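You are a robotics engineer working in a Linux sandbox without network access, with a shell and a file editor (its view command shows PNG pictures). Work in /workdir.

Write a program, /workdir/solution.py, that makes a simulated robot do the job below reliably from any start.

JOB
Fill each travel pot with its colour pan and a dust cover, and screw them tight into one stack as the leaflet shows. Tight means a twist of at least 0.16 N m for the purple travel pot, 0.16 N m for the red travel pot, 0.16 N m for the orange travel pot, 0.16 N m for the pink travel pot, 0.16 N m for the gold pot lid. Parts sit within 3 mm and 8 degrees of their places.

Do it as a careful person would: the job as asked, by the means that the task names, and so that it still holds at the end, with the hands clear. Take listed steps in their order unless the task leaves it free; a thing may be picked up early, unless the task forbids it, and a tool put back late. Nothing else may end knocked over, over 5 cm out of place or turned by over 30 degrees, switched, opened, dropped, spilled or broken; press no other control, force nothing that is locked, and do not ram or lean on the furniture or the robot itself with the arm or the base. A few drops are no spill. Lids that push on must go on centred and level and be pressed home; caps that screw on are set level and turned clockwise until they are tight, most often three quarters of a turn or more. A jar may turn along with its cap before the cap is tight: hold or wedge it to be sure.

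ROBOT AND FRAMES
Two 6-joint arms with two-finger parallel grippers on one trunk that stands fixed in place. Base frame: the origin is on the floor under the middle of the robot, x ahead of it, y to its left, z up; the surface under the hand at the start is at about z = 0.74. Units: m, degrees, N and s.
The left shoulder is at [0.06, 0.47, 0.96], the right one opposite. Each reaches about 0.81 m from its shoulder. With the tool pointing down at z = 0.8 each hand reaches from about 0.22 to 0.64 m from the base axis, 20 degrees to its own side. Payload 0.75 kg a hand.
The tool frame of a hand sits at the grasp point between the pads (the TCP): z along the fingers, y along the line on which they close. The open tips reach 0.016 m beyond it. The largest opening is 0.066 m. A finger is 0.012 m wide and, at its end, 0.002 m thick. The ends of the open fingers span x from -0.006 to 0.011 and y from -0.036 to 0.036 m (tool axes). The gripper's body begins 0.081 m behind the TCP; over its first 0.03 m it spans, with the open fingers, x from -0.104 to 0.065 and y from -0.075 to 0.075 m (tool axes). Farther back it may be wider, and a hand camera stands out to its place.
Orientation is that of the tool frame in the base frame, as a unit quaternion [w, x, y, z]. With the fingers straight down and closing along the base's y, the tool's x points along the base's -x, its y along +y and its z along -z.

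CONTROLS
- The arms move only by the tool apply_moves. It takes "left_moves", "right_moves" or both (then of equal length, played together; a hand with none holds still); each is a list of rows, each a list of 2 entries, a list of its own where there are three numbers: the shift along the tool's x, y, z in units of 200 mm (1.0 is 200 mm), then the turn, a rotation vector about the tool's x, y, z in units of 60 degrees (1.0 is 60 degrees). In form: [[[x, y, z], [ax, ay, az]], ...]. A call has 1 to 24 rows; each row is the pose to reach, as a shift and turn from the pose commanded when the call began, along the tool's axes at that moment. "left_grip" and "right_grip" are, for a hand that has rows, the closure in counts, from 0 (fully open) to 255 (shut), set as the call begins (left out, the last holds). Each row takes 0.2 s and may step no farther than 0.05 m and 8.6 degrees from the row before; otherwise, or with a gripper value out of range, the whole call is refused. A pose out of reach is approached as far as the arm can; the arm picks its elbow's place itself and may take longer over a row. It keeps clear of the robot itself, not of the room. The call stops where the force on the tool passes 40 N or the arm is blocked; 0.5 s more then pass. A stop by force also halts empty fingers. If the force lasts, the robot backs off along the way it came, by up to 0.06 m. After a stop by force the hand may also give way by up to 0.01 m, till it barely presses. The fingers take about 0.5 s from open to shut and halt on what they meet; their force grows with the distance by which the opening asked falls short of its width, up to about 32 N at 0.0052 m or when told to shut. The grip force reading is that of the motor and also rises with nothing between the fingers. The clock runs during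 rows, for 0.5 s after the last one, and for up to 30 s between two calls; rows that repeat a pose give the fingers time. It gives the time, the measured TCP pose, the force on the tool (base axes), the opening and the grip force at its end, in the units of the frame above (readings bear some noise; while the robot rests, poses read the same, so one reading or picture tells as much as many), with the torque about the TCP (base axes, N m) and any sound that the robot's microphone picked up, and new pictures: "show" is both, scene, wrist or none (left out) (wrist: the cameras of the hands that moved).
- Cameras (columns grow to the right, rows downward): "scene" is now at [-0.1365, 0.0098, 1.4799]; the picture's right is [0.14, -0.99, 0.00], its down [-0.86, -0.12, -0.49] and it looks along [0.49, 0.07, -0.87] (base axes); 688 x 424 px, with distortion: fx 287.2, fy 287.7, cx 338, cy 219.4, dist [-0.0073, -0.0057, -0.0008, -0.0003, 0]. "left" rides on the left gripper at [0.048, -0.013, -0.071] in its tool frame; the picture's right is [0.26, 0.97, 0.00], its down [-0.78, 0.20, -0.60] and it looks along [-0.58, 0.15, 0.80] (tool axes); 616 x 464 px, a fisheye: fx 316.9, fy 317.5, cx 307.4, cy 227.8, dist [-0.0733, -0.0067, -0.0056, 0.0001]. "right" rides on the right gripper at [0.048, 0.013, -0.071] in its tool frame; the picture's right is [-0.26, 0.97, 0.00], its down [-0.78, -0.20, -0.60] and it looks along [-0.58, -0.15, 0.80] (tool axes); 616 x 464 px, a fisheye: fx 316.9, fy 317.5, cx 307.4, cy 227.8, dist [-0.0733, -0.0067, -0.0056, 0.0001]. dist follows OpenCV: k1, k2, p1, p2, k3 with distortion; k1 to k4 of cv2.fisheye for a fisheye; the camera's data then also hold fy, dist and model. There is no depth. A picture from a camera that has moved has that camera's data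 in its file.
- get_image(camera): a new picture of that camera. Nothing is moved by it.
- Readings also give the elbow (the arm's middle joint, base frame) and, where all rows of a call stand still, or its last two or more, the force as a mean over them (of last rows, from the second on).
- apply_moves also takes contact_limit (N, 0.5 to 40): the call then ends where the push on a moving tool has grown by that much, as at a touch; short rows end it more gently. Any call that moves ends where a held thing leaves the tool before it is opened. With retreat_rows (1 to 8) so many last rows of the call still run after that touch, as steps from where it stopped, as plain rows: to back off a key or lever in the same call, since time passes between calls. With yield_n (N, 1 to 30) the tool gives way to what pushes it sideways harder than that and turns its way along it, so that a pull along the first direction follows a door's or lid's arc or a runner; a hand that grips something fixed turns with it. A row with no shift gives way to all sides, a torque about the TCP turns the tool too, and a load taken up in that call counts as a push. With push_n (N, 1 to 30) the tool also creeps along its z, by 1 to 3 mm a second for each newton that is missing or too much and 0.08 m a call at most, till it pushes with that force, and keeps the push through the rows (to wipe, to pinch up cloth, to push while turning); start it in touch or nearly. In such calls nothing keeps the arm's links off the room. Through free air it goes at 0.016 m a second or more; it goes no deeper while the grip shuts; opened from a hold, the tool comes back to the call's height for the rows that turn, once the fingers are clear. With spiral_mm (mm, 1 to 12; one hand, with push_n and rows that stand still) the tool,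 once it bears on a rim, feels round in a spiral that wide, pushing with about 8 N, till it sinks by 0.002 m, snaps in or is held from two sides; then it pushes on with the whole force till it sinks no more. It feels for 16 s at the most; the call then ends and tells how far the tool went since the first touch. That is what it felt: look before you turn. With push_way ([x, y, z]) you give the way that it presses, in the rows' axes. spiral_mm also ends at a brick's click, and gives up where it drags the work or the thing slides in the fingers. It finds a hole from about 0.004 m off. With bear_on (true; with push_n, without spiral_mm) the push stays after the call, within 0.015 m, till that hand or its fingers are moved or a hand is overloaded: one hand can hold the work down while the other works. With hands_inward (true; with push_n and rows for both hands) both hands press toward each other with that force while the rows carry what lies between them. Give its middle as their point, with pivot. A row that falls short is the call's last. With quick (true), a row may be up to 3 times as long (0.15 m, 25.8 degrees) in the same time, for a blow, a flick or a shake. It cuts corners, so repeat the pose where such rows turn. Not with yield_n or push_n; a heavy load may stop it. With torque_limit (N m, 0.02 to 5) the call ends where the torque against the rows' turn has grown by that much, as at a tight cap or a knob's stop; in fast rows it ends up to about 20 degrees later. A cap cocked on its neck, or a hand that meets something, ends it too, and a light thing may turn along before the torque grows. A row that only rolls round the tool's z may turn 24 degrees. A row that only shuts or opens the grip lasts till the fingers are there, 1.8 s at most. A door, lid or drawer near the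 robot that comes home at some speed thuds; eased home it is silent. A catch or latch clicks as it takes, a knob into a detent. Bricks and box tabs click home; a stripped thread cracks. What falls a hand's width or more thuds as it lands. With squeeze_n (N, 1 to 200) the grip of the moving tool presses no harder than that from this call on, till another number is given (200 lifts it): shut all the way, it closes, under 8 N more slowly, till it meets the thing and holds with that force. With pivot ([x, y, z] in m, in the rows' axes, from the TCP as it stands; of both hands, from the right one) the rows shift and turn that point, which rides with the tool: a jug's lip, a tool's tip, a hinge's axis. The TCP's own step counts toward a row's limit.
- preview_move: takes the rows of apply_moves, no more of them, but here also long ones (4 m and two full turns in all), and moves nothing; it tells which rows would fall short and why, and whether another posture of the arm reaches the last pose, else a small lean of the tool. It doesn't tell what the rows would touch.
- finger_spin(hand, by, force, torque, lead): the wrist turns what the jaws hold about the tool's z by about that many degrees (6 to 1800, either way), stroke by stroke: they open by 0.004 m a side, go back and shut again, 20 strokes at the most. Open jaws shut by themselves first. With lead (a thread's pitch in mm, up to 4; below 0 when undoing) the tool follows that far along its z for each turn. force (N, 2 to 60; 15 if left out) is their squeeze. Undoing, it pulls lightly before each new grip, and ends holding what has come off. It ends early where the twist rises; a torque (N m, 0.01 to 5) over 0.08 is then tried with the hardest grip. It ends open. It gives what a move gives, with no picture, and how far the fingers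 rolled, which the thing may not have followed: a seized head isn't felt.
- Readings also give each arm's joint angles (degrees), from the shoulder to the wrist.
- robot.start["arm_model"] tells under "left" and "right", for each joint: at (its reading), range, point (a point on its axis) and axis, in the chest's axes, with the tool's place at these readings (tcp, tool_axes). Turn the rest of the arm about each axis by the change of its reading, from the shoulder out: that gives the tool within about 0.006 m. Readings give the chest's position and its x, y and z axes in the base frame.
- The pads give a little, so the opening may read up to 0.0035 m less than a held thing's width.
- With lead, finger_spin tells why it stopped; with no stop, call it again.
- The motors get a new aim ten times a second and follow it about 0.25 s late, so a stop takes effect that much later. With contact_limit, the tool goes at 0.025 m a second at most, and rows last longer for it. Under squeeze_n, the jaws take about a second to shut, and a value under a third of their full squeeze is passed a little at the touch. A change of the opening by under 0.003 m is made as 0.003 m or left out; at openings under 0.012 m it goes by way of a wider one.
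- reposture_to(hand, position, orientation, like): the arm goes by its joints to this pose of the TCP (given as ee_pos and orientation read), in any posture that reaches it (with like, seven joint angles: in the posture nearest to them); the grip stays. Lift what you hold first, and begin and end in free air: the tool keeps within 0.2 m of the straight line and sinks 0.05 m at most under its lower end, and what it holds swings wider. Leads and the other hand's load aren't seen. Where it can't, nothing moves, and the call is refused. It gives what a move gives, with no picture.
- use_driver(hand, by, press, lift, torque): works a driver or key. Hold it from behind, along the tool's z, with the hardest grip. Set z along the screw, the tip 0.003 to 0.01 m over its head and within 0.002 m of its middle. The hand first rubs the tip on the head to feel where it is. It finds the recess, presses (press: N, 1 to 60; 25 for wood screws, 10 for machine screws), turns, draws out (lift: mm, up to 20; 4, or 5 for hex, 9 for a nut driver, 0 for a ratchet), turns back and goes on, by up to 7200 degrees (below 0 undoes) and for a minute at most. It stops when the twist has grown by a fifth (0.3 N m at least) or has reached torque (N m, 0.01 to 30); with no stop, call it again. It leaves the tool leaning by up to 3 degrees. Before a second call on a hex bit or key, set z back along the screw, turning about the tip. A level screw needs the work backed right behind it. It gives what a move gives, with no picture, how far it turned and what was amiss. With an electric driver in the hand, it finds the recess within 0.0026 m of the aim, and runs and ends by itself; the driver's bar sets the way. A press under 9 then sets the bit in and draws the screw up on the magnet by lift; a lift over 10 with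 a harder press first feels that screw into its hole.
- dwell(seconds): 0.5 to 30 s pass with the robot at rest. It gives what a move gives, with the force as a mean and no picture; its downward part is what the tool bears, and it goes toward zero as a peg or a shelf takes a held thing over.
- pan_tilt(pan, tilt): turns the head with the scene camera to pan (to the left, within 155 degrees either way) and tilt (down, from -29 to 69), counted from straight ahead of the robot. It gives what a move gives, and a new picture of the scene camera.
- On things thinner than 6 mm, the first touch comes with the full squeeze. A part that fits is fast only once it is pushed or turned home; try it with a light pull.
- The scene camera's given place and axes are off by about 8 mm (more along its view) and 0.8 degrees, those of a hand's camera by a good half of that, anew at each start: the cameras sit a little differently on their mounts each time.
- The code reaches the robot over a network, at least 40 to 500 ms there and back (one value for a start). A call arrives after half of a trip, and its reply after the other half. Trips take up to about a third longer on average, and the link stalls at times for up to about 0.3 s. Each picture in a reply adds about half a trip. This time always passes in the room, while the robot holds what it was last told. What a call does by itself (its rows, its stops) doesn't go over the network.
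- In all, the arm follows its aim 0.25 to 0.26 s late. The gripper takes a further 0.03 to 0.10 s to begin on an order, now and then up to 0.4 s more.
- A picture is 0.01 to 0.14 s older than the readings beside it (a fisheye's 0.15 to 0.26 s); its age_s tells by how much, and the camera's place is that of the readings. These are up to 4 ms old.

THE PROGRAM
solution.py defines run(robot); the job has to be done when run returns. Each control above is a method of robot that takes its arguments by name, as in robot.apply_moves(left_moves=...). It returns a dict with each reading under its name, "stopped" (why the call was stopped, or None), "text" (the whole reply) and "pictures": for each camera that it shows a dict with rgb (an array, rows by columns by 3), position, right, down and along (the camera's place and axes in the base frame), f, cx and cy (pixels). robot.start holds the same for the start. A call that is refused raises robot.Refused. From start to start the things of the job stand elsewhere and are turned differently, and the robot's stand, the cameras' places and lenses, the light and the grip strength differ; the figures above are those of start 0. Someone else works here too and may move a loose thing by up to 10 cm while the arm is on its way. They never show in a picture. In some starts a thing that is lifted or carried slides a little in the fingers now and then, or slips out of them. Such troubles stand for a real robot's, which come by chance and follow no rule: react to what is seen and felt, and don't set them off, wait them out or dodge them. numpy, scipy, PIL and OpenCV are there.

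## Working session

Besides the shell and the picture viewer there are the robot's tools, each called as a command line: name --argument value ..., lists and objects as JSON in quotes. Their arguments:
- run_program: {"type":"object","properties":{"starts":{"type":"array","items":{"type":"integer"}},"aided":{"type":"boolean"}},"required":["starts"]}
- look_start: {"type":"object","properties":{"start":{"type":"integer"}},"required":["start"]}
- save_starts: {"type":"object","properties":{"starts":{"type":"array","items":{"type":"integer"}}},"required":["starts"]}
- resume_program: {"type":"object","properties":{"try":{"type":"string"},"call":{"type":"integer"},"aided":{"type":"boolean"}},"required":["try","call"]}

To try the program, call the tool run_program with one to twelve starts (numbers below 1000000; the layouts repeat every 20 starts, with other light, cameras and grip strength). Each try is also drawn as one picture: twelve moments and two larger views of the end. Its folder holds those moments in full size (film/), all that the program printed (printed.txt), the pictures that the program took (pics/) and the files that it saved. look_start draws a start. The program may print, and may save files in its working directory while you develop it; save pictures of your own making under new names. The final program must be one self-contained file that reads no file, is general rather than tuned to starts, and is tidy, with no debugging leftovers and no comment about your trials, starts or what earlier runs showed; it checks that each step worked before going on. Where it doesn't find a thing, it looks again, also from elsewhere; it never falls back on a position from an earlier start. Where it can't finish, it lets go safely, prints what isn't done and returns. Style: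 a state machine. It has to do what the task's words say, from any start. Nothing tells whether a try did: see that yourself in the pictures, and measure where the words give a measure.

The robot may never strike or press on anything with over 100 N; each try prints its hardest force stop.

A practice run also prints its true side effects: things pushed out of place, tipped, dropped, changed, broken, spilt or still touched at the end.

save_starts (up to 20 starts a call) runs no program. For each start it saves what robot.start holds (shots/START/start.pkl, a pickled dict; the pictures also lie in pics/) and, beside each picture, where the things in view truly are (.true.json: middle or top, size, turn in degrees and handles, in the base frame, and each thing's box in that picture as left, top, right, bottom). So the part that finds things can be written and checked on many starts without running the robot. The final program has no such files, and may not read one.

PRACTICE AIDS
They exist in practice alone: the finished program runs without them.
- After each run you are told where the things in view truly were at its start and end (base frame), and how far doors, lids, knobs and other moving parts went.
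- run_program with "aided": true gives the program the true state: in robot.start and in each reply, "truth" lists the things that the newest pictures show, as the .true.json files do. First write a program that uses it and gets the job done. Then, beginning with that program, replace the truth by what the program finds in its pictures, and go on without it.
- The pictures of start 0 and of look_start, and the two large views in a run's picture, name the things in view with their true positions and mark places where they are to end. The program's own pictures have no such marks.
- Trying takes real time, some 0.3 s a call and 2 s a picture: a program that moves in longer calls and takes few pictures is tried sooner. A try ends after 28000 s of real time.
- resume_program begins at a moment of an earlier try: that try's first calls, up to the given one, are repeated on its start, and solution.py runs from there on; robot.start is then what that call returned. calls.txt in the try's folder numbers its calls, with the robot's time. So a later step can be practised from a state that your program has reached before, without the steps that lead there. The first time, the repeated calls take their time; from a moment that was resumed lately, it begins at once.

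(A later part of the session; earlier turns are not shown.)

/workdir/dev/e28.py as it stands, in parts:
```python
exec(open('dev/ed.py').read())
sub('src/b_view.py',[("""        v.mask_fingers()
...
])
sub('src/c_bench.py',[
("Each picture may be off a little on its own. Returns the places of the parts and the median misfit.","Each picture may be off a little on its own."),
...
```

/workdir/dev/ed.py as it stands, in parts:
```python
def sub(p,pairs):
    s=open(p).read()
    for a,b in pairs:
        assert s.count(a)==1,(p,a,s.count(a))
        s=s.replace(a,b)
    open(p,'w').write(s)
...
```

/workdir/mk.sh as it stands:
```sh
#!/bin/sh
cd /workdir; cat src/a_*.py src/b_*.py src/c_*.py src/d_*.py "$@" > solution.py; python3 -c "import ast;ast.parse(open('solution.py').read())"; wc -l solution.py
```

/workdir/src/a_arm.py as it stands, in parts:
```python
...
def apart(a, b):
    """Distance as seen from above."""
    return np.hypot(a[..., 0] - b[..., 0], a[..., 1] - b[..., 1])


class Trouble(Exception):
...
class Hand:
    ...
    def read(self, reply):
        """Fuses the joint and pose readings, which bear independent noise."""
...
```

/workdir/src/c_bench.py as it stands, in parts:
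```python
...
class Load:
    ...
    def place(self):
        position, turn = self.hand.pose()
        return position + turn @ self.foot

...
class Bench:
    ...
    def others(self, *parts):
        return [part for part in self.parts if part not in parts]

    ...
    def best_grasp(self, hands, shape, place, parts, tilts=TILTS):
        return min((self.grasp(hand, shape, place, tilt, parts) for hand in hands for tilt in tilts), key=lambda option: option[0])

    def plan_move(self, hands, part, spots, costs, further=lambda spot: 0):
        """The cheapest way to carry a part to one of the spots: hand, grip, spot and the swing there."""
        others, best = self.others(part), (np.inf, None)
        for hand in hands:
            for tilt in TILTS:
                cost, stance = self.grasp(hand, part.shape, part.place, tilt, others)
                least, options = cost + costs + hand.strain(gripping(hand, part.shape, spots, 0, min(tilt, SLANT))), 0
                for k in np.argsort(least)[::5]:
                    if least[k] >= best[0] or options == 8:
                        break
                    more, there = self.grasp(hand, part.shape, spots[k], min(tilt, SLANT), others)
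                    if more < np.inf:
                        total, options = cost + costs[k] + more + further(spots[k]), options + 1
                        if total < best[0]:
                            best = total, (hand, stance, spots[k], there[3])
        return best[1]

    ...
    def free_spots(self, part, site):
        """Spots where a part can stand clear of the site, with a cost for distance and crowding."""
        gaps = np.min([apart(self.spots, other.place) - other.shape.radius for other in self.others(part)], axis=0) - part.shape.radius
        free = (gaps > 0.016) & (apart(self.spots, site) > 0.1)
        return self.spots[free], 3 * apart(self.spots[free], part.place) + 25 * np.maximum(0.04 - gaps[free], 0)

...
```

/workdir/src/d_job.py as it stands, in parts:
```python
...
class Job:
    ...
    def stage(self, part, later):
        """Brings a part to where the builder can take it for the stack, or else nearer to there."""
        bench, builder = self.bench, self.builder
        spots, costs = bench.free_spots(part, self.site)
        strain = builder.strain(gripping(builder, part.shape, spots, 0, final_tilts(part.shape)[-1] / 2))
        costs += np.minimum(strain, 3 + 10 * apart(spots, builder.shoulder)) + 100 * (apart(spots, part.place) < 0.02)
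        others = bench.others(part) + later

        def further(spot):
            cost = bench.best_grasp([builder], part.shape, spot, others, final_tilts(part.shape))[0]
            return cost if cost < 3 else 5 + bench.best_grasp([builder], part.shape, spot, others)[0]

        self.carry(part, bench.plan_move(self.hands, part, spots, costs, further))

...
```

```bash
cd /workdir; sed -n 321,600p src/d_job.py
```

```text
            name = ([BASE] + STEPS[::3])[pots_on(self.done + caught)]
            fits = [view.locate(stack.shape, view.search(stack.shape, stack.place, shifts), 0.003, 0.003) for view in views]
            fits = [fit for fit in fits if fit and fit.support > 0.6 and abs(fit.place[2] - TABLE) < 0.006
                    and fit.view.name_of(stack.shape, fit.place) == name]
            if fits:
                stack.place = np.r_[max(group(fits, 0.008), key=len)[0].place[:2], TABLE]
                return True
        return False

    def tour(self, lookouts):
        """Pictures from the lookouts, which are turned a little otherwise after each trouble."""
        views = []
        for hand in self.hands:
            for stance in mirrored(hand, lookouts - [0, 0, 0, 25 * abs(np.sin(self.troubles)), 0]):
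                stance[2] = max(stance[2], TABLE + self.stack.height + 0.05 if self.stack else 0)
                self.travel(hand, hand.drawn_in(stance), width=OPEN, picture=True)
                views.append(View(hand))
        return views

    def take_stock(self, groups):
        """The parts still needed, by the best groups of sightings, and the names of those not seen."""
        parts, wanted = [], STEPS[self.done + self.caught:] + [BASE] * (not self.stack)
        for members in sorted(groups, key=lambda members: -sum(fit.support - 0.5 for fit in members)):
            place = np.r_[np.median([fit.place[:2] for fit in members], axis=0), TABLE]
            if members[0].name in wanted and all(apart(place, part.place) > 0.03 for part in parts):
                wanted.remove(members[0].name)
                parts.append(Part(members[0].name, members[0].shape, place))
        return parts, wanted

    # States

    def survey(self):
        """Finds all parts, and from them how the arms and cameras truly stand."""
        views = [] if self.troubles else [View(hand) for hand in self.hands]
        for hand in self.hands:
            self.park(hand)
        for lookouts in (LOOKOUTS, MORE_LOOKOUTS):
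            views += self.tour(lookouts)
            for hand in self.hands:
                fit_mount(hand, [view for view in views if view.hand is hand])
            rough = [fit for view in views for fit in view.detect((POT, BALM, PAN), 0.012)]
            calibrate(self.hands, group(rough, 0.15), (100, 50, 25, 12, 6, 3, 3))
            for _ in range(2):
                calibrate(self.hands, group([fit for view in views for fit in view.detect(height_spread=0.003)], 0.008), (6, 3, 3, 3))
            parts, missing = self.take_stock(group([fit for view in views for fit in view.detect()], 0.008))
            if not missing:
                self.bench = Bench(views, parts)
                return self.choose_site
        raise Trouble("not found: " + ", ".join(missing))

    def choose_site(self):
        """Chooses where the stack is built, which hand builds it and which one holds it."""
        bench, base = self.bench, self.bench.named(BASE)[0]
        spots, options = np.vstack([bench.spots, base.place]), []
        crowd = sum(0.3 * np.clip((0.125 - apart(spots, part.place)) / 0.05, 0, 1)
                    + (apart(spots, part.place) < (0.068 if part.name == STEPS[self.done] else 0.095)) for part in bench.others(base))
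        for builder, holder in (self.hands, self.hands[::-1]):
            far = sum(not builder.reaches(gripping(builder, part.shape, part.place, 0, 0) + HOVER * RISE) for part in bench.parts)
            out, across = apart(spots, builder.shoulder), apart(spots, holder.shoulder)
            costs = crowd + 0.8 * far + 0.5 * (apart(spots, base.place) > 0) + 4 * out + 2 * abs(across - 0.6)
            usable = (out < 0.55) & (across > 0.49) & (across < 0.73) & (spots[:, 0] > 0.3)
            options += [(costs[k], spots[k], builder, holder) for k in np.flatnonzero(usable)]
        for _, spot, builder, holder in sorted(options, key=lambda option: option[0]):
            sweep = gripping(builder, POT, spot + PITCH * UP, SWINGS, 0)
            if bench.room(builder, sweep, OPEN, []).min() > 0.02 and all(
                    bench.hold_height(holder, spot + shift, []) < TABLE + 0.09 for shift in circle(0.012, 0, 4)):
                self.site, self.builder, self.holder = spot, builder, holder
                return self.clear_site
        raise Trouble("no place to build the stack")

    def clear_site(self):
        """Moves off the parts that the growing stack would bar, and brings the balm pot to the site."""
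        bench, base = self.bench, self.bench.named(BASE)[0]
        for part in bench.others(base):
            turn = max(step for step, name in enumerate(STEPS) if name == part.name)
            later = [Part(BASE, POT, self.site, POT.height + PITCH * pots_on(turn))]
            distance, around = apart(part.place, self.site), bench.others(part, base) + later
            if distance < 0.064 or (distance < 0.2 and bench.best_grasp(self.hands, part.shape, part.place, around)[0] > 3.5):
                self.stage(part, later)
                return self.clear_site
        if apart(base.place, self.site) < 0.01:
            self.stack = base
            return self.fetch
        plan = bench.plan_move(self.hands, base, self.site[None], np.zeros(1))
        if plan:
            self.carry(base, plan)
        else:
            self.stage(base, [])
        return self.clear_site

    def fetch(self):
        """The builder takes the next part; one that is too far for a steep grip is brought nearer first."""
        if self.done == len(STEPS):
            return self.finish
        if self.caught:
            return self.review
        parts = self.bench.named(STEPS[self.done])
        if not parts:
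            return self.search
        shape, tilts = SHAPES[self.done], final_tilts(SHAPES[self.done])
        options = [(*self.bench.best_grasp([self.builder], shape, part.place, self.bench.others(part), tilts), part) for part in parts]
        cost, stance, part = min(options, key=lambda option: option[0] + 5 * apart(option[2].place, self.site))
        if cost > 3.5:
            self.stage(min(parts, key=lambda part: apart(part.place, self.builder.shoulder)), [])
            return self.fetch
        self.pick(self.builder, part, stance)
        return self.fill if shape in SEATS else self.set_on

    def fill(self):
        """Lowers a cover to its seat, or a pan as far as the fingers can follow, and lets it go."""
        hand = self.builder
        stance = self.come_over_mouth(SWINGS)
        self.bench.parts.remove(hand.load.part)
        if SHAPES[self.done] is PAN:
            stance[2] = self.top[2] + POT.height + 0.018
        else:
            stance[2] -= POT.height - SEATS[COVER]
        hand.go(stance)
        self.let_go(hand, 0.009, 0.023)
        return self.inspect

    def set_on(self):
        """Sets a pot or the lid on the neck and presses it down. It must neither stay up on the rim nor sit cocked."""
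        hand, shift = self.builder, LANDINGS[self.landings % len(LANDINGS)]
        seated = self.come_over_mouth(np.array([STROKE]), shift) - (0.003 + POT.height - PITCH - THREAD) * RISE
        self.bench.parts.remove(hand.load.part)
        self.landings += 1
        hand.go(seated, free=False)
        hand.press(0.007)
        return self.run_down if hand.stance()[2] < seated[2] + 0.0016 and self.straighten() else self.try_thread

    def run_down(self):
        """Starts the thread under a push, so that the stack does not turn along. The part has to sink."""
        hand = self.builder
        hand.press(0.007)
        height = hand.stance()[2]
        hand.roll(2 * STROKE)
        hand.press(0)
        self.note_thread(height - hand.stance()[2] > 0.0007)
        return self.hold if self.caught else self.try_thread

    def try_thread(self):
        """Lifts the pot or lid on the neck, and looks whether the stack comes along or stays behind."""
        hand = self.builder
        hand.go(hand.stance() + 0.012 * RISE, free=False)
        hand.swing_to(hand.stance())
        self.stack.height = pots_on(self.done + 1) * PITCH + POT.height
        view, _ = self.look_at_stack(np.clip(hand.stance()[3:4], -STROKE, STROKE))
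        view.hide(hand.load)
        self.note_thread(not self.find_top(view, pots_on(self.done)))
        if self.caught:
            self.lower_stack(THREAD)
            self.straighten()
            return self.hold
        self.bench.parts.append(hand.load.part)
        return self.set_on

    def hold(self):
        """The other hand takes hold of the pot below the joint; a low stack is lifted for that."""
        hand, holder = self.builder, self.holder
        seam = self.top[2] + PITCH
        height = self.bench.hold_height(holder, hand.load.place(), self.bench.others(self.stack), seam - 0.016)
        if height == np.inf:
            raise Trouble("no room to hold the stack")
        self.parked[holder], way = False, holder.way_out(holding(holder, hand.load.place(), height))
        holder.swing_to(way[-1])
        if height + 0.016 - seam > 0.002:
            hand.go(hand.stance() + (height + 0.016 - seam) * RISE, free=False)
        self.holder_way = way = holder.way_out(holding(holder, hand.load.place(), hand.load.place()[2] - 0.018))
        holder.go(*way[-2::-1], width=OPEN)
        holder.settle(way[0], 0.0012, 0.0025, 3)
        self.close(holder, POT.width)
        return self.tighten

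    def tighten(self):
        """Turns stroke by stroke until the wrist, which gives a degree for each 0.13 N m, stays far enough behind. The opening
        shrinks where the pads slip and begin to ride off."""
        hand, lags, slipped = self.builder, np.array([1.3]), False
        for _ in range(6):
            self.wind_back(slipped)
            if slipped and lags.max() > 2.3:
                return self.set_down
            width, slipped = hand.width, False
            while hand.stance()[3] > -STROKE and not slipped:
                lags = np.append(lags, hand.roll(20 if lags[-3:].max() < 1.3 else 5))
                slipped = hand.width < width - 0.0009
                if not slipped and (lags[-1] > 3.3 or np.maximum(lags - 1.7, 0).sum() > 6):
                    hand.roll(-lags[-1])
                    return self.set_down
            hand.roll(-max(lags[-1], 0.5))
        raise Trouble("the joint does not get tight")

    def set_down(self):
        self.withdraw()
        self.lower_stack()
        self.let_go(self.builder, rise=0.035)
        return self.inspect

    def inspect(self):
        """Looks whether the part of this step is in its place."""
        shape, pots = SHAPES[self.done], pots_on(self.done + 1)
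        self.stack.height = pots * PITCH + (LID if shape is LID else POT).height
        view, _ = self.look_at_stack(SWINGS)
        if not self.find_top(view, pots) or (shape in SEATS and not self.find_filling(view)):
            raise Trouble("the %s is not in its place" % STEPS[self.done])
        self.done, self.caught, self.landings = self.done + 1, False, 0
        return self.fetch

    def recover(self):
        """Frees the hands and goes on from what is then seen, unless this step has taken too many tries."""
        patient = self.states[self.done] < PATIENCE and self.done < len(STEPS)
        if self.holder_way is not None:
            self.builder.grip(0)
            self.withdraw()
        if self.builder and self.on_neck(self.builder):
            self.lower_stack(THREAD)
            if patient:
                return self.try_thread
        for hand in self.hands:
            if not self.parked[hand] and hand.stance()[4] < 60:
                self.free(hand)
        if not patient:
            return self.finish
        return self.review if self.stack else self.search if self.bench else self.survey

    def review(self):
        """Looks whether the part of this step has got onto the stack, and takes it up if it is not yet in its place."""
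        hand, shape, pots = self.builder, SHAPES[self.done], pots_on(self.done + 1)
        self.stack.height = pots * PITCH + (LID if shape is LID else POT).height + 0.005
        view, swing = self.look_at_stack(SWINGS)
        neck = self.stack.place
        if shape not in SEATS and self.find_top(view, pots, THREAD):
            foot = self.top + THREAD / 2 * UP * (not self.caught)
            self.stack.place, self.top = neck, neck + pots_on(self.done) * PITCH * UP
            self.retake(foot, STROKE)
            return self.try_thread
        if self.find_top(view, pots_on(self.done)):
            self.note_thread(False)
        else:
            self.top = None
        if shape in SEATS and self.top is not None and self.find_filling(view):
            self.done += 1
        elif shape in SEATS and (stray := self.find_stray(View(hand))):
            self.retake(stray.place, swing)
            self.bench.parts.append(hand.load.part)
            hand.go(hand.stance() + 0.02 * RISE)
            return self.fill
        return self.search

    def search(self):
        """Finds the parts that are left anew, and the stack if it has been moved."""
        fits, before, lost = [], self.bench.others(self.stack), self.stack and self.top is None
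        for lookouts in (LOOKOUTS, MORE_LOOKOUTS):
            views = self.tour(lookouts)
            lost = lost and not self.find_stack(views)
            fits += [fit for view in views for fit in self.bench.sightings(view, self.stack)]
            parts, missing = self.take_stock(group(fits, 0.008))
            if not missing and not lost:
                break
        needed = STEPS[self.done] if self.stack else BASE
        unseen = [old for old in before if old.name in missing and old.name != needed]
        parts += [old for old in unseen if all(apart(old.place, new.place) > 0.03 for new in parts)]
        self.bench.parts = parts + [self.stack] * bool(self.stack)
        if needed in missing and self.stack and not lost:
            self.nudge()
        if needed in missing or lost:
            raise Trouble("the %s is not found" % ("stack" if lost else needed))
        if not self.stack:
            return self.choose_site
        self.stack.height = self.stack.shape.height
        return self.fetch if apart(self.stack.place, self.site) < 0.02 else self.choose_site

    def finish(self):
        for hand in self.hands:
            self.park(hand)


def run(robot):
    Job(robot).run()
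```

```bash
cd /workdir; cat dev/k1.py; nproc; (timeout 550 python3 dev/k1.py 0 3 > /tmp/k0.txt 2>&1 & timeout 550 python3 dev/k1.py 1 3 > /tmp/k1.txt 2>&1 & timeout 550 python3 dev/k1.py 2 3 > /tmp/k2.txt 2>&1 & wait); tail -n 40 /tmp/k0.txt /tmp/k1.txt /tmp/k2.txt | cut -c1-220
```

```text
# kinematic dry run: real travel/put/free with a perfect arm; reports how near the wrist comes to flipping
exec(open('dev/p2.py').read().split("if __name__=='__main__' and len(sys.argv)>1")[0])
REC=[]
def _send(self,aims,width=None,picture=False):
    for a in aims: REC.append(a-self.band(a)[0])
    self.aim=aims[-1]; self.q=self.aim-self.band(self.aim)[0]; self.q=self.aim-self.band(self.q)[0]
    if width is not None: self.width=width if width else self.want
Hand.send=_send; Hand.learn_play=lambda *a:None
def _swing(self,st): self.q=self.joints(st); self.aim=self.q+self.band(self.q)[0]
Hand.swing_to=_swing
class View:
    def __init__(s,h): s.hand=h
    def hide(s,l): pass
    def bare(s,*a): return True
class Kin(Dry):
    pick=Job.pick; put=Job.put
    def find_part(s,v,part): v.hand.want=part.shape.width-0.001; s.held=part; return part
    def find_load(s,v): return True
    def note(s,what,f,*a):
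        REC.clear(); err=''
        try: f(*a)
        except Trouble as e: err=str(e)
        q=np.array(REC)/DEG if REC else np.zeros((1,6))+[0,0,0,0,90,0]
        s.log.append((what,err,q[:,4].min(),abs(q[:,3]).max(),abs(np.diff(q[:,3])).max() if len(q)>1 else 0))
        if err or q[:,4].min()<0 or abs(q[:,3]).max()>100:
            for h in s.hands: h.load=None; h.swing_to(mirrored(h,PARK))
        return not err
    def carry(s,part,plan):
        if not plan: raise Trouble('no way')
        hand,st,spot,swing=plan; s.out.append('->')
        what=f'{hand.name[0]} {part.name} d{apart(part.place,hand.shoulder):.2f} {st[3]:.0f}/{st[4]:.0f} -> d{apart(spot,hand.shoulder):.2f} {swing:.0f}'
        if s.rng.random()<s.chance:
            old=part.place.copy(); s.pick(hand,part,st); tilt=min(st[4],45); pitch=s.rng.choice([0,0,-20,-10,10,20])
            try: s.travel(hand,hand.bringing(hand.load.foot,spot,swing,tilt)+0.05*RISE)
            except Trouble: pass
            hand.load.axis=rot([0,pitch*DEG,0])@hand.load.axis
            s.note(f'FREE {what} pitch {pitch}',s.free,hand); part.place=old; hand.load=None
        s.note('carry '+what,Job.carry,s,part,plan); part.place=spot
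    def set_on(s):
        s.note('tostack',s.look_at_stack,SWINGS); s.builder.load=None; s.builder.width=OPEN
        return Dry.set_on(s)
    fill=set_on
runs=sorted(r+'/' for r in os.listdir('runs') if r[:3] in('023','024'))
a,n=int(sys.argv[1]),int(sys.argv[2]); rng=np.random.default_rng(a); LOG=[]
for r in runs[a::2]:
    H,b,D=bench_from(r)
    for t in range(n):
        b2=copy.copy(b); b2.parts=[mk(p.name,p.place) for p in b.parts]
        dd=lambda p:min(apart(p,h.shoulder) for h in H.values())
        for _ in range(4000*(t>0)):
            part=b2.parts[rng.integers(len(b2.parts))]
            an=rng.uniform(0,7); p=part.place+rng.uniform(.04,.1)*np.array([np.cos(an),np.sin(an),0])
            if (0.716 if t==1 else 0)<dd(p)<0.731 and apart(b.spots,p).min()<0.012 and all(apart(p,o.place)>o.shape.radius+part.shape.radius+0.012 for o in b2.others(part)): part.place=p; break
        j=Kin(H,b2,0,t); j.log=[]; j.chance=0.5; j.parked=dict.fromkeys(j.hands,True); st=j.choose_site
        for h in j.hands: h.load=None; h.width=OPEN; h.swing_to(mirrored(h,PARK))
        try:
            while st and len(j.out)<60: st=st()
        except Trouble as e: print(r,t,'TROUBLE',e)
        for l in j.log:
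            if l[1] or l[2]<5 or l[3]>92: print(r,t,l[0],l[1],'min q4 %.0f max q3 %.0f step %.0f'%l[2:],flush=True)
        LOG+=j.log
print({k:sum(l[0].startswith(k) for l in LOG) for k in('carry','FREE','tostack')})
2
==> /tmp/k0.txt <==
023_start12/ 1 FREE l purple pan d0.72 0/45 -> d0.55 -40 pitch 20  min q4 33 max q3 106 step 10
023_start14/ 1 FREE l lid d0.73 10/52 -> d0.69 -10 pitch 20  min q4 19 max q3 140 step 28
024_start16/ 1 FREE r orange pot d0.73 -10/52 -> d0.71 -20 pitch 20  min q4 19 max q3 126 step 19
024_start4/ 1 FREE l orange pot d0.72 0/52 -> d0.65 -30 pitch 20  min q4 19 max q3 138 step 25
{'carry': 226, 'FREE': 105, 'tostack': 390}

==> /tmp/k1.txt <==
023_start13/ 1 TROUBLE no way
023_start13/ 2 FREE r red pot d0.70 10/45 -> d0.55 40 pitch 20  min q4 34 max q3 108 step 10
024_start19/ 1 TROUBLE no way
024_start3/ 1 TROUBLE no way
{'carry': 204, 'FREE': 92, 'tostack': 360}

==> /tmp/k2.txt <==
023_start14/ 1 FREE l lid d0.73 10/52 -> d0.69 -10 pitch 20  min q4 9 max q3 161 step 49
024_start4/ 1 FREE r orange pot d0.73 0/52 -> d0.55 50 pitch 20  min q4 43 max q3 102 step 9
024_start7/ 1 FREE l orange pot d0.72 0/52 -> d0.61 -20 pitch 20  min q4 20 max q3 138 step 23
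{'carry': 204, 'FREE': 98, 'tostack': 351}
```

```bash
cd /workdir; cat dev/p2.py | head -80; cp -r src src_v8
```

```text
# planner dry run from a logged try: python3 dev/p2.py 025_start3/ [noise draws]
sys_argv=__import__('sys').argv
exec(open('dev/rl.py').read().split("if __name__")[0])
import os,copy
SH={'pot':POT,'pan':PAN,'cover':COVER,'lid':LID}
def mk(n,p): return Part(n,BALM if 'black' in n else SH[n.split()[-1]],p.copy())
def bench_from(run):
    c='dev/cache_'+run.strip('/')+'.pkl'
    H,V=rload(run,lambda k,v:v['tag'] in('start','survey') and not os.path.exists(c))
    D=pickle.load(open(glob.glob(f'runs/{run}log.pkl')[0],'rb'))['log']
    first=next(v for v in D if v['parts'])
    parts=[mk(n,p) for n,p in first['parts']]
    if os.path.exists(c):
        b=Bench.__new__(Bench); b.__dict__.update(pickle.load(open(c,'rb'))); b.parts=parts
    else:
        for v in V.values(): v.mask_fingers()
        b=Bench(list(V.values()),parts); b.field=np.float32(b.field); pickle.dump({k:v for k,v in b.__dict__.items() if k!='parts'},open(c,'wb'))
    return H,b,D
class Dry(Job):
    def __init__(s,H,b,noise=0,seed=0):
        s.hands=list(H.values()); s.bench=b; s.done=0; s.stack=None; s.out=[]; s.caught=False; s.noise=noise; s.rng=np.random.default_rng(seed); s.troubles=0
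    def pick(s,hand,part,st): s.held=part; s.out.append(f'{hand.name[0]}:{part.name}@{st[3]:.0f}/{st[4]:.0f}')
    def put(s,hand,spot,swing): s.held.place=spot.copy(); s.out[-1]+=f'->{(1000*spot[:2]).astype(int)}'
    def set_on(s):
        s.bench.parts.remove(s.held)
        if s.held.shape in (POT,LID):
            s.note_thread(True)
            s.stack.place=s.stack.place+np.r_[s.rng.normal(0,s.noise,2),0]
            h=s.bench.hold_height(s.holder,s.stack.place,s.bench.others(s.stack),TABLE+PITCH*pots_on(s.done+1)-0.016); s.out.append(f'H{h and round(h,3)}')
        s.done+=1; s.caught=False
        return s.fetch
    fill=set_on
    def finish(s): pass
def dry(H,b,noise=0,seed=0):
    b=copy.copy(b); rng=np.random.default_rng(seed); b.parts=[mk(p.name,p.place+np.r_[rng.normal(0,noise/2,2),0]) for p in b.parts]
    j=Dry(H,b,noise,seed); st=j.choose_site; t=time.time(); err=''
    try:
        while st and len(j.out)<60: st=st()
    except Trouble as e: err='TROUBLE %s at %d'%(e,j.done)
    return j,f"{err} {j.builder and j.builder.name} {j.site is not None and (1000*j.site[:2]).astype(int)} moves {sum('->' in o for o in j.out)} {time.time()-t:.0f}s "+' '.join(o for o in j.out if '->' in o or o[0]=='H')
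if __name__=='__main__' and len(sys.argv)>1:
    H,b,D=bench_from(sys.argv[1])
    for seed in range(int(sys.argv[2]) if len(sys.argv)>2 else 1): print(dry(H,b,0.002*(seed>0),seed)[1])
```

```bash
cd /workdir; python3 - <<'E'
s=open('dev/k1.py').read()
s=s.replace("except Trouble as e: print(r,t,'TROUBLE',e)","except Trouble as e: print(r,t,'TROUBLE',e,'moved',part.name,part.place.round(3),'d',[round(float(apart(part.place,h.shoulder)),3) for h in H.values()],'stuck',j.stuck.name,j.stuck.place.round(3),[round(float(apart(j.stuck.place,h.shoulder)),3) for h in H.values()],'near',sorted((round(float(apart(j.stuck.place,o.place)),3),o.name) for o in b2.others(j.stuck))[:3],'grasp',[b2.best_grasp([h],j.stuck.shape,j.stuck.place,b2.others(j.stuck))[0] for h in H.values()],'free',[b2.best_grasp([h],j.stuck.shape,j.stuck.place,[])[0] for h in H.values()],'done',j.done)")
s=s.replace("if not plan: raise Trouble('no way')","s.stuck=part\n        if not plan: raise Trouble('no way')")
open('dev/k2.py','w').write(s)
E
timeout 550 python3 dev/k2.py 1 3 2>&1 | cut -c1-500
```

```text
023_start13/ 1 TROUBLE no way moved orange pot [0.65 0.04 0.74] d [0.731, 0.779] stuck orange pot [0.65 0.04 0.74] [0.731, 0.779] near [(0.087, 'pink pan'), (0.153, 'lid'), (0.265, 'cover')] grasp [inf, inf] free [np.float64(25.979000238486982), inf] done 6
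023_start13/ 2 FREE r red pot d0.70 10/45 -> d0.55 40 pitch 20  min q4 34 max q3 108 step 10
024_start19/ 1 TROUBLE no way moved purple pot [0.63 0.02 0.74] d [0.723, 0.75] stuck purple pot [0.63 0.02 0.74] [0.723, 0.75] near [(0.082, 'cover'), (0.097, 'orange pot'), (0.118, 'pink pan')] grasp [inf, inf] free [np.float64(23.068306180743942), inf] done 0
024_start3/ 1 TROUBLE no way moved red pot [0.64 0.03 0.74] d [0.73, 0.764] stuck red pot [0.64 0.03 0.74] [0.73, 0.764] near [(0.089, 'lid'), (0.223, 'black pot'), (0.233, 'cover')] grasp [inf, inf] free [np.float64(24.464493785817684), inf] done 3
{'carry': 204, 'FREE': 92, 'tostack': 360}
```

```bash
cd /workdir; python3 - <<'E'
exec(open('dev/ed.py').read())
sub('src/c_bench.py',[('''    def plan_move(self, hands''','''    def first_to_move(self, hands, part, stack):
        """The part itself if a hand gets at it, or else a neighbour that bars it."""
        near = sorted(self.others(stack), key=lambda other: apart(other.place, part.place))[:5]
        for k, other in enumerate(near):
            if self.best_grasp(hands, part.shape, part.place, self.others(*near[:k + 1]))[0] < np.inf:
                return other
        return part

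    def plan_move(self, hands''')])
sub('src/d_job.py',[('''        spots, costs = bench.free_spots(part, self.site)
        strain = builder''','''        part = bench.first_to_move(self.hands, part, self.stack)
        spots, costs = bench.free_spots(part, self.site)
        strain = builder''')])
E
./mk.sh; head -12 dev/rl.py; (timeout 550 python3 dev/k2.py 1 3 > /tmp/k1.txt 2>&1 & timeout 550 python3 dev/k2.py 3 4 > /tmp/k0.txt 2>&1 & wait); cut -c1-400 /tmp/k1.txt /tmp/k0.txt
```

```text
1478 solution.py
exec(open('dev/off.py').read()); exec(open(__import__('os').environ.get('SRC','src')+'/d_job.py').read())
import os,zlib
_EX={}
def expose(im,key,D,hand):
    level=float(os.environ.get('LEVEL',0))
    if not level: return im
    if key not in _EX:
        ims=[cv2.imdecode(v['pic']['rgb'],1) for v in D['log'] if v['hand']==hand and v['tag']=='survey'][:5]
        a=np.float32(np.vstack([i[::4,::4].reshape(-1,3) for i in ims])); r,g,b=a.T
        m=(b>0.6*g)&(b<0.88*g)&(r>1.05*g)&(r<1.42*g); m&=g>0.6*np.percentile(g[m],90)
        rg=np.random.default_rng(zlib.crc32(key.encode()))
        _EX[key]=level*np.array([rg.uniform(1.12,1.32),1,rg.uniform(.68,.82)])/np.median(a[m],0)
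023_start13/ 2 FREE r red pot d0.70 10/45 -> d0.55 40 pitch 20  min q4 34 max q3 108 step 10
024_start19/ 1 FREE r cover d0.71 0/45 -> d0.55 -40 pitch 20  min q4 34 max q3 108 step 10
024_start3/ 1 FREE l red pot d0.73 0/52 -> d0.72 10 pitch 20  min q4 18 max q3 141 step 24
{'carry': 217, 'FREE': 99, 'tostack': 390}
023_start13/ 2 FREE r red pot d0.70 10/45 -> d0.55 40 pitch 20  min q4 34 max q3 108 step 10
024_start1/ 1 FREE r cover d0.71 0/45 -> d0.55 -40 pitch 20  min q4 37 max q3 108 step 10
024_start19/ 1 FREE r cover d0.71 0/45 -> d0.55 -40 pitch 20  min q4 34 max q3 108 step 10
024_start3/ 1 FREE l red pot d0.73 0/52 -> d0.72 10 pitch 20  min q4 18 max q3 141 step 24
{'carry': 256, 'FREE': 119, 'tostack': 468}
```

```bash
cd /workdir; rm -rf src_v8; cp -r src src_v8; cat dev/inj4.py; cat dev/hook.py; cat dev/sum.py; ./mk.sh dev/hook.py dev/inj4.py
```

```text
# ---- the map is falsified: a part's entry is taken elsewhere, and its true place is chosen as the spot
_left=[3]; _rng=np.random.default_rng(1)
_ca=Job.carry
def _carry(self,part,plan):
    b=self.bench
    if plan and _left[0] and self.states[self.done]<12:
        hand,stance,spot,swing=plan
        for o in sorted(b.others(part,self.stack),key=lambda o:apart(o.place,spot)):
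            if apart(o.place,self.site)<0.12 or o.name==BASE: continue
            a=_rng.uniform(0,7); s=o.place+_rng.uniform(0.01,o.shape.radius+part.shape.radius-0.006)*np.array([np.cos(a),np.sin(a),0])
            c,there=b.grasp(hand,part.shape,s,min(stance[4],SLANT),b.others(part,o))
            if c<4 and all(apart(s,q.place)>0.06 for q in b.others(part,o)):
                _p('INJECT',o.name,o.place,'spot',s); o.place=np.array([0.9,0.9,TABLE]); plan=hand,stance,s,there[3]; _left[0]-=1; break
    return _ca(self,part,plan)
Job.carry=_carry


# ---- development hooks
import pickle as _pk, time as _t, traceback as _tb, functools as _ft
np.set_printoptions(precision=2,suppress=True,linewidth=220)
_T0=_t.time(); _LOG=[]; _J=[None]; _OUT=open('trace.txt','w'); _ST=['']
def _p(*a): print(*a,file=_OUT,flush=True)
def _short(n):
    if 'dust' in n: return 'cover'
    if 'gold' in n: return 'lid'
    if 'travel' in n or 'balm' in n or 'colour pan' in n: return n.split()[0]+' '+n.split()[-1]
_vi=View.__init__
def _view(self,hand):
    _vi(self,hand)
    if _LOG and _LOG[-1]['reply'] is hand.reply and _LOG[-1]['hand']==hand.name: return
    pic=dict(hand.reply['pictures'][hand.name]); j=_J[0]
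    pic['rgb']=cv2.imencode('.png',pic['rgb'])[1]
    L=hand.load
    _LOG.append(dict(reply=hand.reply,hand=hand.name,q=hand.q.copy(),width=hand.width,pic=pic,truth=hand.reply.get('truth'),tag=_ST[0] if hand.reply is not hand.robot.start else 'start',error=hand.error.copy(),
        load=L and (L.part.name,L.foot.copy(),L.axis.copy()),done=j and j.done,stack=j and j.stack and j.stack.place.copy(),parts=j and j.bench and [(p.name,p.place.copy()) for p in j.bench.parts]))
    s=''
    if j and j.stack is not None and hand.reply.get('truth'):
        T=[t for t in hand.reply['truth'] if _short(t['name']) and apart(np.array(t['centre']),j.stack.place)<0.03]
        s=' | '.join(f"{_short(t['name'])} {np.round(np.array(t['centre'])*1000).astype(int)} t{t['tilt']} y{t['yaw']:.0f}" for t in sorted(T,key=lambda t:t['centre'][2])[-3:])
    _p(f'   view {len(_LOG)-1} {hand.name}',s)
View.__init__=_view
_hr=Hand.read; _N=[0]
def _read(self,reply):
    _hr(self,reply)
    if hasattr(self,'aim'):
        _N[0]+=1
        ex=[l for l in reply['text'].split('\n') if l and not l.startswith(('left_','right_','clock','chest','head','taken','left joints','right joints'))]
        _p(f"  #{_N[0]} {reply['clock']} {self.name[0]} st {self.stance()*[1000,1000,1000,1,1]} w {self.width*1000:.1f} F {reply[self.name+'_wrist_force']} M {reply[self.name+'_moment']}",ex or '',reply['stopped'] or '')
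Hand.read=_read
_hg=Hand.go
def _go(self,*st,**k):
    _hg(self,*st,**k); _p('     miss',(self.stance()-st[-1])*[1000,1000,1000,1,1],'lag',(self.aim-self.q-self.band(self.q)[0])/DEG)
Hand.go=_go
def _wrap(name):
    f=getattr(Job,name)
    @_ft.wraps(f)
    def g(self,*a,**k):
        _J[0]=self; old=_ST[0]; _ST[0]=name
        d=' '.join(getattr(x,'name','') for x in a if hasattr(x,'name') and x.name)
        if name not in _QUIET: _p(name.upper(),self.done,d,'real %.0f'%(_t.time()-_T0))
        if name=='find_load': L=a[0].hand.load; was=L.foot.copy(),L.axis.copy()
        if name=='find_top': was=self.stack.place+a[1]*PITCH*UP
        if name=='find_part': was=a[1].place.copy()
        if name=='find_stray': was=self.stack.place+self.stack.shape.height*UP
        try: r=f(self,*a,**k)
        finally: _ST[0]=old
        if isinstance(r,Fit):
            h=r.view.hand; p,R=h.pose()
            if name=='find_load': _p('   held: support %.2f'%r.support,'foot',1000*h.load.foot,'d',1000*(h.load.foot-was[0]),'axis',h.load.axis[:2]/DEG,'was',was[1][:2]/DEG)
            elif name=='find_filling': _p('   filling: support %.2f'%r.support,1000*(r.place-self.top))
            else: _p('   %s: support %.2f'%(name,r.support),1000*r.place,'moved',1000*(r.place-was))
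        elif name in _QUIET: _p('NOTE',name,'failed')
        if name=='search': _p('NOTE',[(p.name,(p.place[:2]*1000).astype(int).tolist()) for p in self.bench.parts])
        if name=='choose_site': _p('site',self.site,self.builder.name)
        return r
    setattr(Job,name,g)
_QUIET=('find_load','find_top','find_part','find_filling','find_stray')
for _n in [n for n in vars(Job) if n[0]!='_' and n not in 'run park travel close let_go take lower_stack on_neck note_thread carry look_at_stack come_over_mouth tour take_stock withdraw'.split()]: _wrap(_n)
_hroll=Hand.roll
def _roll(self,a,*b,**k):
    r=_hroll(self,a,*b,**k); _p('     roll %.0f lag %.2f'%(a,r)); return r
Hand.roll=_roll
_vb=View.bare
def _bare(self,place,radius):
    px=self.pixels(place+np.vstack([circle(q,0,int(1500*q)) for q in np.arange(.003,radius,.004)])); sh=self.shows(px); w=self.wooden(sample(self.image,px))
    _LOG[-1]['spot']=place.copy(); _p('   BARE vis %.2f bad %.3f'%(sh.mean(),(sh&~w).mean())); return _vb(self,place,radius)
View.bare=_bare
_ti=Trouble.__init__
def _tr(self,*a): _ti(self,*a); _tb.extract_stack()[-2][2] not in('solve','joints') and _p('TROUBLE',*a)
Trouble.__init__=_tr
_run=run
def run(robot):
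    t=_t.time()
    try: _run(robot)
    except BaseException as e:
        _p(_tb.format_exc()); print('ERR',repr(e),_tb.extract_tb(e.__traceback__)[-1][1:3])
    print('done',_J[0].done,'calls',_N[0],'views',len(_LOG),'real %.0f'%(_t.time()-t))
    for v in _LOG: del v['reply']
    _pk.dump(dict(log=_LOG,start={k:v for k,v in robot.start.items() if k!='pictures'}),open('log.pkl','wb'))
import sys,re,glob
def summ(path):
    out=[];cur=None
    for l in open(path):
        l=l.rstrip()
        m=re.match(r'([A-Z_]+) (\d+) (.*?) ?real',l)
        if m:
            if m.group(1) in('FETCH','LOOK_AT_STACK'): continue
            cur=[f'{m.group(1)}{m.group(2)} {m.group(3)}'.strip()]; out.append(cur); n=0; continue
        if cur is None: continue
        m=re.match(r'\s+held: support (\S+) foot \[(.*?)\] d \[(.*?)\] axis \[(.*?)\] was \[(.*?)\]',l)
        if m:
            d=list(map(float,m.group(3).split())); a=list(map(float,m.group(4).split())); w=list(map(float,m.group(5).split()))
            cur.append('held%s d(%.1f,%.1f) a(%.1f,%.1f)'%(m.group(1),d[0],d[2],a[0]-w[0],a[1]-w[1])); continue
        m=re.match(r'\s+(find_top|find_part): support (\S+) .* moved \[(.*?)\]',l)
        if m: cur.append('%s%s(%s)'%(m.group(1)[5:],m.group(2),','.join('%.1f'%float(x) for x in m.group(3).split()))); continue
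        m=re.match(r'\s+filling: support (\S+) \[(.*?)\]',l)
        if m: cur.append('fill%s(%s)'%(m.group(1),','.join('%.1f'%float(x) for x in m.group(2).split()))); continue
        m=re.match(r'\s+roll (\S+) lag (\S+)',l)
        if m:
            a,g=float(m.group(1)),float(m.group(2))
            if a>0: cur.append('%.1f'%g if a<=20 else 'R%.1f'%g)
            elif a<-20: cur.append('|')
            continue
        if l.startswith(('TROUBLE','site','NOTE')): cur.append(l)
        m=re.match(r'\s+#\d+.*\] +(\[?[\'"].*|[a-zA-Z].*)$',l)
        if m and not m.group(1).startswith('M ['): cur.append('!'+m.group(1)[:160])
    return out
for p in sorted(glob.glob(f'runs/{sys.argv[1]}*/trace.txt')):
    print('==',p)
    for c in summ(p):
        s=' '.join(c)
        if len(sys.argv)<3 or re.search(sys.argv[2],s): print(s)
1579 solution.py
```

run_program --starts '[435,436,441,449]' --aided true

```text
start 435: the program ran to its end; ended at 1184 s after 564 calls; force stops 0; side effects: none; picture: runs/045_start435/film.png
truly, at the start (base frame, m): black balm pot middle [0.503, -0.09, 0.756], turned 146.0 degrees; purple colour pan middle [0.587, -0.074, 0.745], turned -172.0 degrees; dust cover middle [0.457, -0.188, 0.745], turned 161.0 degrees; red colour pan middle [0.409, -0.047, 0.745], turned -2.0 degrees; dust cover middle [0.546, -0.21, 0.745], turned 127.0 degrees; orange colour pan middle [0.408, -0.311, 0.745], turned -87.0 degrees; dust cover middle [0.405, 0.084, 0.745], turned -2.0 degrees; pink colour pan middle [0.314, -0.296, 0.745], turned -168.0 degrees; dust cover middle [0.312, -0.194, 0.745], turned 133.0 degrees; purple travel pot middle [0.34, 0.064, 0.756], turned -102.0 degrees; red travel pot middle [0.298, 0.146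, 0.756], turned -131.0 degrees; orange travel pot middle [0.481, 0.139, 0.756], turned -95.0 degrees; pink travel pot middle [0.485, 0.031, 0.756], turned 61.0 degrees; gold pot lid middle [0.29, -0.029, 0.746], turned 16.0 degrees; micellar water bottle middle [0.328, -0.42, 0.791], turned -90.0 degrees; white bottle cap middle [0.398, -0.42, 0.749], turned -90.0 degrees
truly, at the end (base frame, m): black balm pot middle [0.337, -0.154, 0.756], turned 126.0 degrees; dust cover middle [0.337, -0.155, 0.867], turned -28.0 degrees; purple travel pot middle [0.337, -0.154, 0.781], turned 171.0 degrees; red travel pot middle [0.337, -0.154, 0.806], turned 153.0 degrees; orange travel pot middle [0.337, -0.154, 0.831], turned -159.0 degrees; pink travel pot middle [0.337, -0.154, 0.857], turned 6.0 degrees; gold pot lid middle [0.337, -0.154, 0.872], turned -36.0 degrees; micellar water bottle middle [0.328, -0.42, 0.791], turned -90.0 degrees; white bottle cap middle [0.398, -0.42, 0.749], turned -90.0 degrees; cotton pad jar middle [0.478, -0.415, 0.773], turned -90.0 degrees; toss basket middle [0.508, 0.435, 0.768], turned -90.0 degrees; pink lip cream middle [0.463, 0.555, 0.773], turned -98.0 degrees; bamboo caddy middle [0.428, -0.575, 0.756], turned -90.0 degrees; brown lip cream middle [0.538, 0.555, 0.789], turned -83.0 degrees; bamboo jar lid middle [0.568, -0.41, 0.747], turned -90.0 degrees
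Trouble after 0 of 13 steps: something lies where the cover was to go
Trouble after 0 of 13 steps: something lies where the cover was to go
Trouble after 0 of 13 steps: something lies where the cover was to go
Trouble after 6 of 13 steps: the orange pot is not where it was
The stack is filled and tight.
done 13 calls 564 views 127 real 1679

start 436: the program ran to its end; ended at 1358 s after 616 calls; force stops 0; side effects: none; picture: runs/045_start436/film.png
truly, at the start (base frame, m): black balm pot middle [0.412, 0.241, 0.756], turned -31.0 degrees; purple colour pan middle [0.599, -0.151, 0.745], turned 73.0 degrees; dust cover middle [0.5, 0.109, 0.745], turned -142.0 degrees; red colour pan middle [0.391, 0.153, 0.745], turned 100.0 degrees; dust cover middle [0.333, -0.057, 0.745], turned 48.0 degrees; orange colour pan middle [0.575, 0.053, 0.745], turned 50.0 degrees; dust cover middle [0.495, -0.145, 0.745], turned 94.0 degrees; pink colour pan middle [0.495, -0.073, 0.745], turned 73.0 degrees; dust cover middle [0.355, -0.154, 0.745], turned -135.0 degrees; purple travel pot middle [0.563, 0.184, 0.756], turned -2.0 degrees; red travel pot middle [0.33, 0.242, 0.756], turned 113.0 degrees; orange travel pot middle [0.573, -0.03, 0.756], turned -110.0 degrees; pink travel pot middle [0.393, 0.078, 0.756], turned -174.0 degrees; gold pot lid middle [0.406, -0.04, 0.746], turned 168.0 degrees; toss basket middle [0.508, 0.535, 0.768], turned -90.0 degrees; micellar water bottle middle [0.328, -0.32, 0.791], turned -90.0 degrees
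truly, at the end (base frame, m): black balm pot middle [0.337, -0.177, 0.756], turned -49.0 degrees; dust cover middle [0.338, -0.178, 0.867], turned 150.0 degrees; purple travel pot middle [0.337, -0.177, 0.781], turned -170.0 degrees; red travel pot middle [0.337, -0.177, 0.806], turned -28.0 degrees; orange travel pot middle [0.337, -0.177, 0.831], turned -111.0 degrees; pink travel pot middle [0.337, -0.177, 0.857], turned 87.0 degrees; gold pot lid middle [0.337, -0.177, 0.872], turned 98.0 degrees; micellar water bottle middle [0.328, -0.32, 0.791], turned -90.0 degrees; white bottle cap middle [0.398, -0.32, 0.749], turned -90.0 degrees; bamboo caddy middle [0.428, -0.475, 0.756], turned -90.0 degrees; cotton pad jar middle [0.478, -0.315, 0.773], turned -90.0 degrees; toss basket middle [0.508, 0.535, 0.768], turned -90.0 degrees; pink lip cream middle [0.463, 0.655, 0.773], turned -98.0 degrees; bamboo jar lid middle [0.568, -0.31, 0.747], turned -90.0 degrees; face brush middle [0.623, -0.41, 0.787], turned -90.0 degrees
Trouble after 0 of 13 steps: something lies where the cover was to go
Trouble after 0 of 13 steps: something lies where the pink pot was to go
Trouble after 0 of 13 steps: something lies where the pink pot was to go
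Trouble after 1 of 13 steps: no proper hold
The stack is filled and tight.
done 13 calls 616 views 133 real 1877

start 441: the program ran to its end; ended at 1490 s after 600 calls; force stops 0; side effects: none; picture: runs/045_start441/film.png
truly, at the start (base frame, m): black balm pot middle [0.333, -0.113, 0.756], turned 122.0 degrees; purple colour pan middle [0.607, 0.036, 0.745], turned -15.0 degrees; dust cover middle [0.66, -0.095, 0.745], turned 35.0 degrees; red colour pan middle [0.345, 0.083, 0.745], turned -162.0 degrees; dust cover middle [0.568, -0.051, 0.745], turned -90.0 degrees; orange colour pan middle [0.552, -0.131, 0.745], turned -5.0 degrees; dust cover middle [0.376, -0.342, 0.745], turned -83.0 degrees; pink colour pan middle [0.454, -0.28, 0.745], turned 142.0 degrees; dust cover middle [0.344, -0.257, 0.745], turned 16.0 degrees; purple travel pot middle [0.475, -0.154, 0.756], turned -106.0 degrees; red travel pot middle [0.359, 0.001, 0.756], turned 175.0 degrees; orange travel pot middle [0.63, -0.19, 0.756], turned -85.0 degrees; pink travel pot middle [0.447, 0.068, 0.756], turned 173.0 degrees; gold pot lid middle [0.449, -0.073, 0.746], turned -124.0 degrees; micellar water bottle middle [0.378, -0.47, 0.791], turned -90.0 degrees; white bottle cap middle [0.448, -0.47, 0.749], turned -90.0 degrees
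truly, at the end (base frame, m): black balm pot middle [0.328, -0.133, 0.756], turned 90.0 degrees; pink colour pan middle [0.329, -0.132, 0.856], turned 152.0 degrees; purple travel pot middle [0.328, -0.133, 0.781], turned -153.0 degrees; red travel pot middle [0.328, -0.133, 0.806], turned 110.0 degrees; orange travel pot middle [0.328, -0.133, 0.831], turned -109.0 degrees; pink travel pot middle [0.328, -0.133, 0.857], turned 107.0 degrees; gold pot lid middle [0.328, -0.133, 0.872], turned -163.0 degrees; micellar water bottle middle [0.378, -0.47, 0.791], turned -90.0 degrees; white bottle cap middle [0.448, -0.47, 0.749], turned -90.0 degrees; pink lip cream middle [0.513, 0.505, 0.773], turned -98.0 degrees; cotton pad jar middle [0.528, -0.465, 0.773], turned -90.0 degrees; toss basket middle [0.558, 0.385, 0.768], turned -90.0 degrees; purple lip cream middle [0.513, 0.57, 0.773], turned -88.0 degrees; brown lip cream middle [0.588, 0.505, 0.789], turned -83.0 degrees; bamboo caddy middle [0.478, -0.625, 0.756], turned -90.0 degrees; orange lip cream middle [0.588, 0.57, 0.789], turned -93.0 degrees
Trouble after 0 of 13 steps: something lies where the black pot was to go
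Trouble after 0 of 13 steps: something lies where the black pot was to go
Trouble after 0 of 13 steps: something lies where the black pot was to go
Trouble after 1 of 13 steps: something lies where the purple pan was to go
Trouble after 1 of 13 steps: something lies where the purple pan was to go
The stack is filled and tight.
done 13 calls 600 views 138 real 1977

start 449: the program ran to its end; ended at 1565 s after 685 calls; force stops 0; side effects: none; picture: runs/045_start449/film.png
truly, at the start (base frame, m): black balm pot middle [0.5, 0.074, 0.756], turned 18.0 degrees; purple colour pan middle [0.728, -0.324, 0.745], turned 169.0 degrees; dust cover middle [0.641, -0.14, 0.745], turned -56.0 degrees; red colour pan middle [0.399, -0.202, 0.745], turned 164.0 degrees; dust cover middle [0.416, -0.033, 0.745], turned -137.0 degrees; orange colour pan middle [0.663, -0.278, 0.745], turned -22.0 degrees; dust cover middle [0.594, -0.035, 0.745], turned -179.0 degrees; pink colour pan middle [0.531, -0.282, 0.745], turned -162.0 degrees; dust cover middle [0.644, 0.075, 0.745], turned 165.0 degrees; purple travel pot middle [0.532, 0.182, 0.756], turned 133.0 degrees; red travel pot middle [0.562, -0.114, 0.756], turned 146.0 degrees; orange travel pot middle [0.466, -0.12, 0.756], turned 111.0 degrees; pink travel pot middle [0.403, 0.074, 0.756], turned -153.0 degrees; gold pot lid middle [0.375, -0.107, 0.746], turned 86.0 degrees; bamboo caddy middle [0.528, -0.575, 0.756], turned -90.0 degrees; micellar water bottle middle [0.428, -0.42, 0.791], turned -90.0 degrees
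truly, at the end (base frame, m): black balm pot middle [0.38, -0.179, 0.756], turned 47.0 degrees; dust cover middle [0.38, -0.179, 0.867], turned -168.0 degrees; purple travel pot middle [0.38, -0.179, 0.781], turned 95.0 degrees; red travel pot middle [0.38, -0.179, 0.806], turned 163.0 degrees; orange travel pot middle [0.38, -0.179, 0.831], turned 118.0 degrees; pink travel pot middle [0.38, -0.179, 0.857], turned -162.0 degrees; gold pot lid middle [0.38, -0.179, 0.872], turned 102.0 degrees; micellar water bottle middle [0.428, -0.42, 0.791], turned -90.0 degrees; white bottle cap middle [0.498, -0.42, 0.749], turned -90.0 degrees; cotton pad jar middle [0.578, -0.415, 0.773], turned -90.0 degrees; pink lip cream middle [0.563, 0.555, 0.773], turned -98.0 degrees; toss basket middle [0.608, 0.435, 0.768], turned -90.0 degrees; bamboo caddy middle [0.528, -0.575, 0.756], turned -90.0 degrees
Trouble after 0 of 13 steps: something lies where the red pan was to go
Trouble after 0 of 13 steps: something lies where the red pan was to go
Trouble after 0 of 13 steps: something lies where the red pan was to go
Trouble after 12 of 13 steps: the lid has slid in the fingers
Trouble after 12 of 13 steps: no proper hold
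Trouble after 12 of 13 steps: no proper hold
Trouble after 12 of 13 steps: no proper hold
Trouble after 12 of 13 steps: no proper hold
The stack is filled and tight.
done 13 calls 685 views 148 real 2114
```

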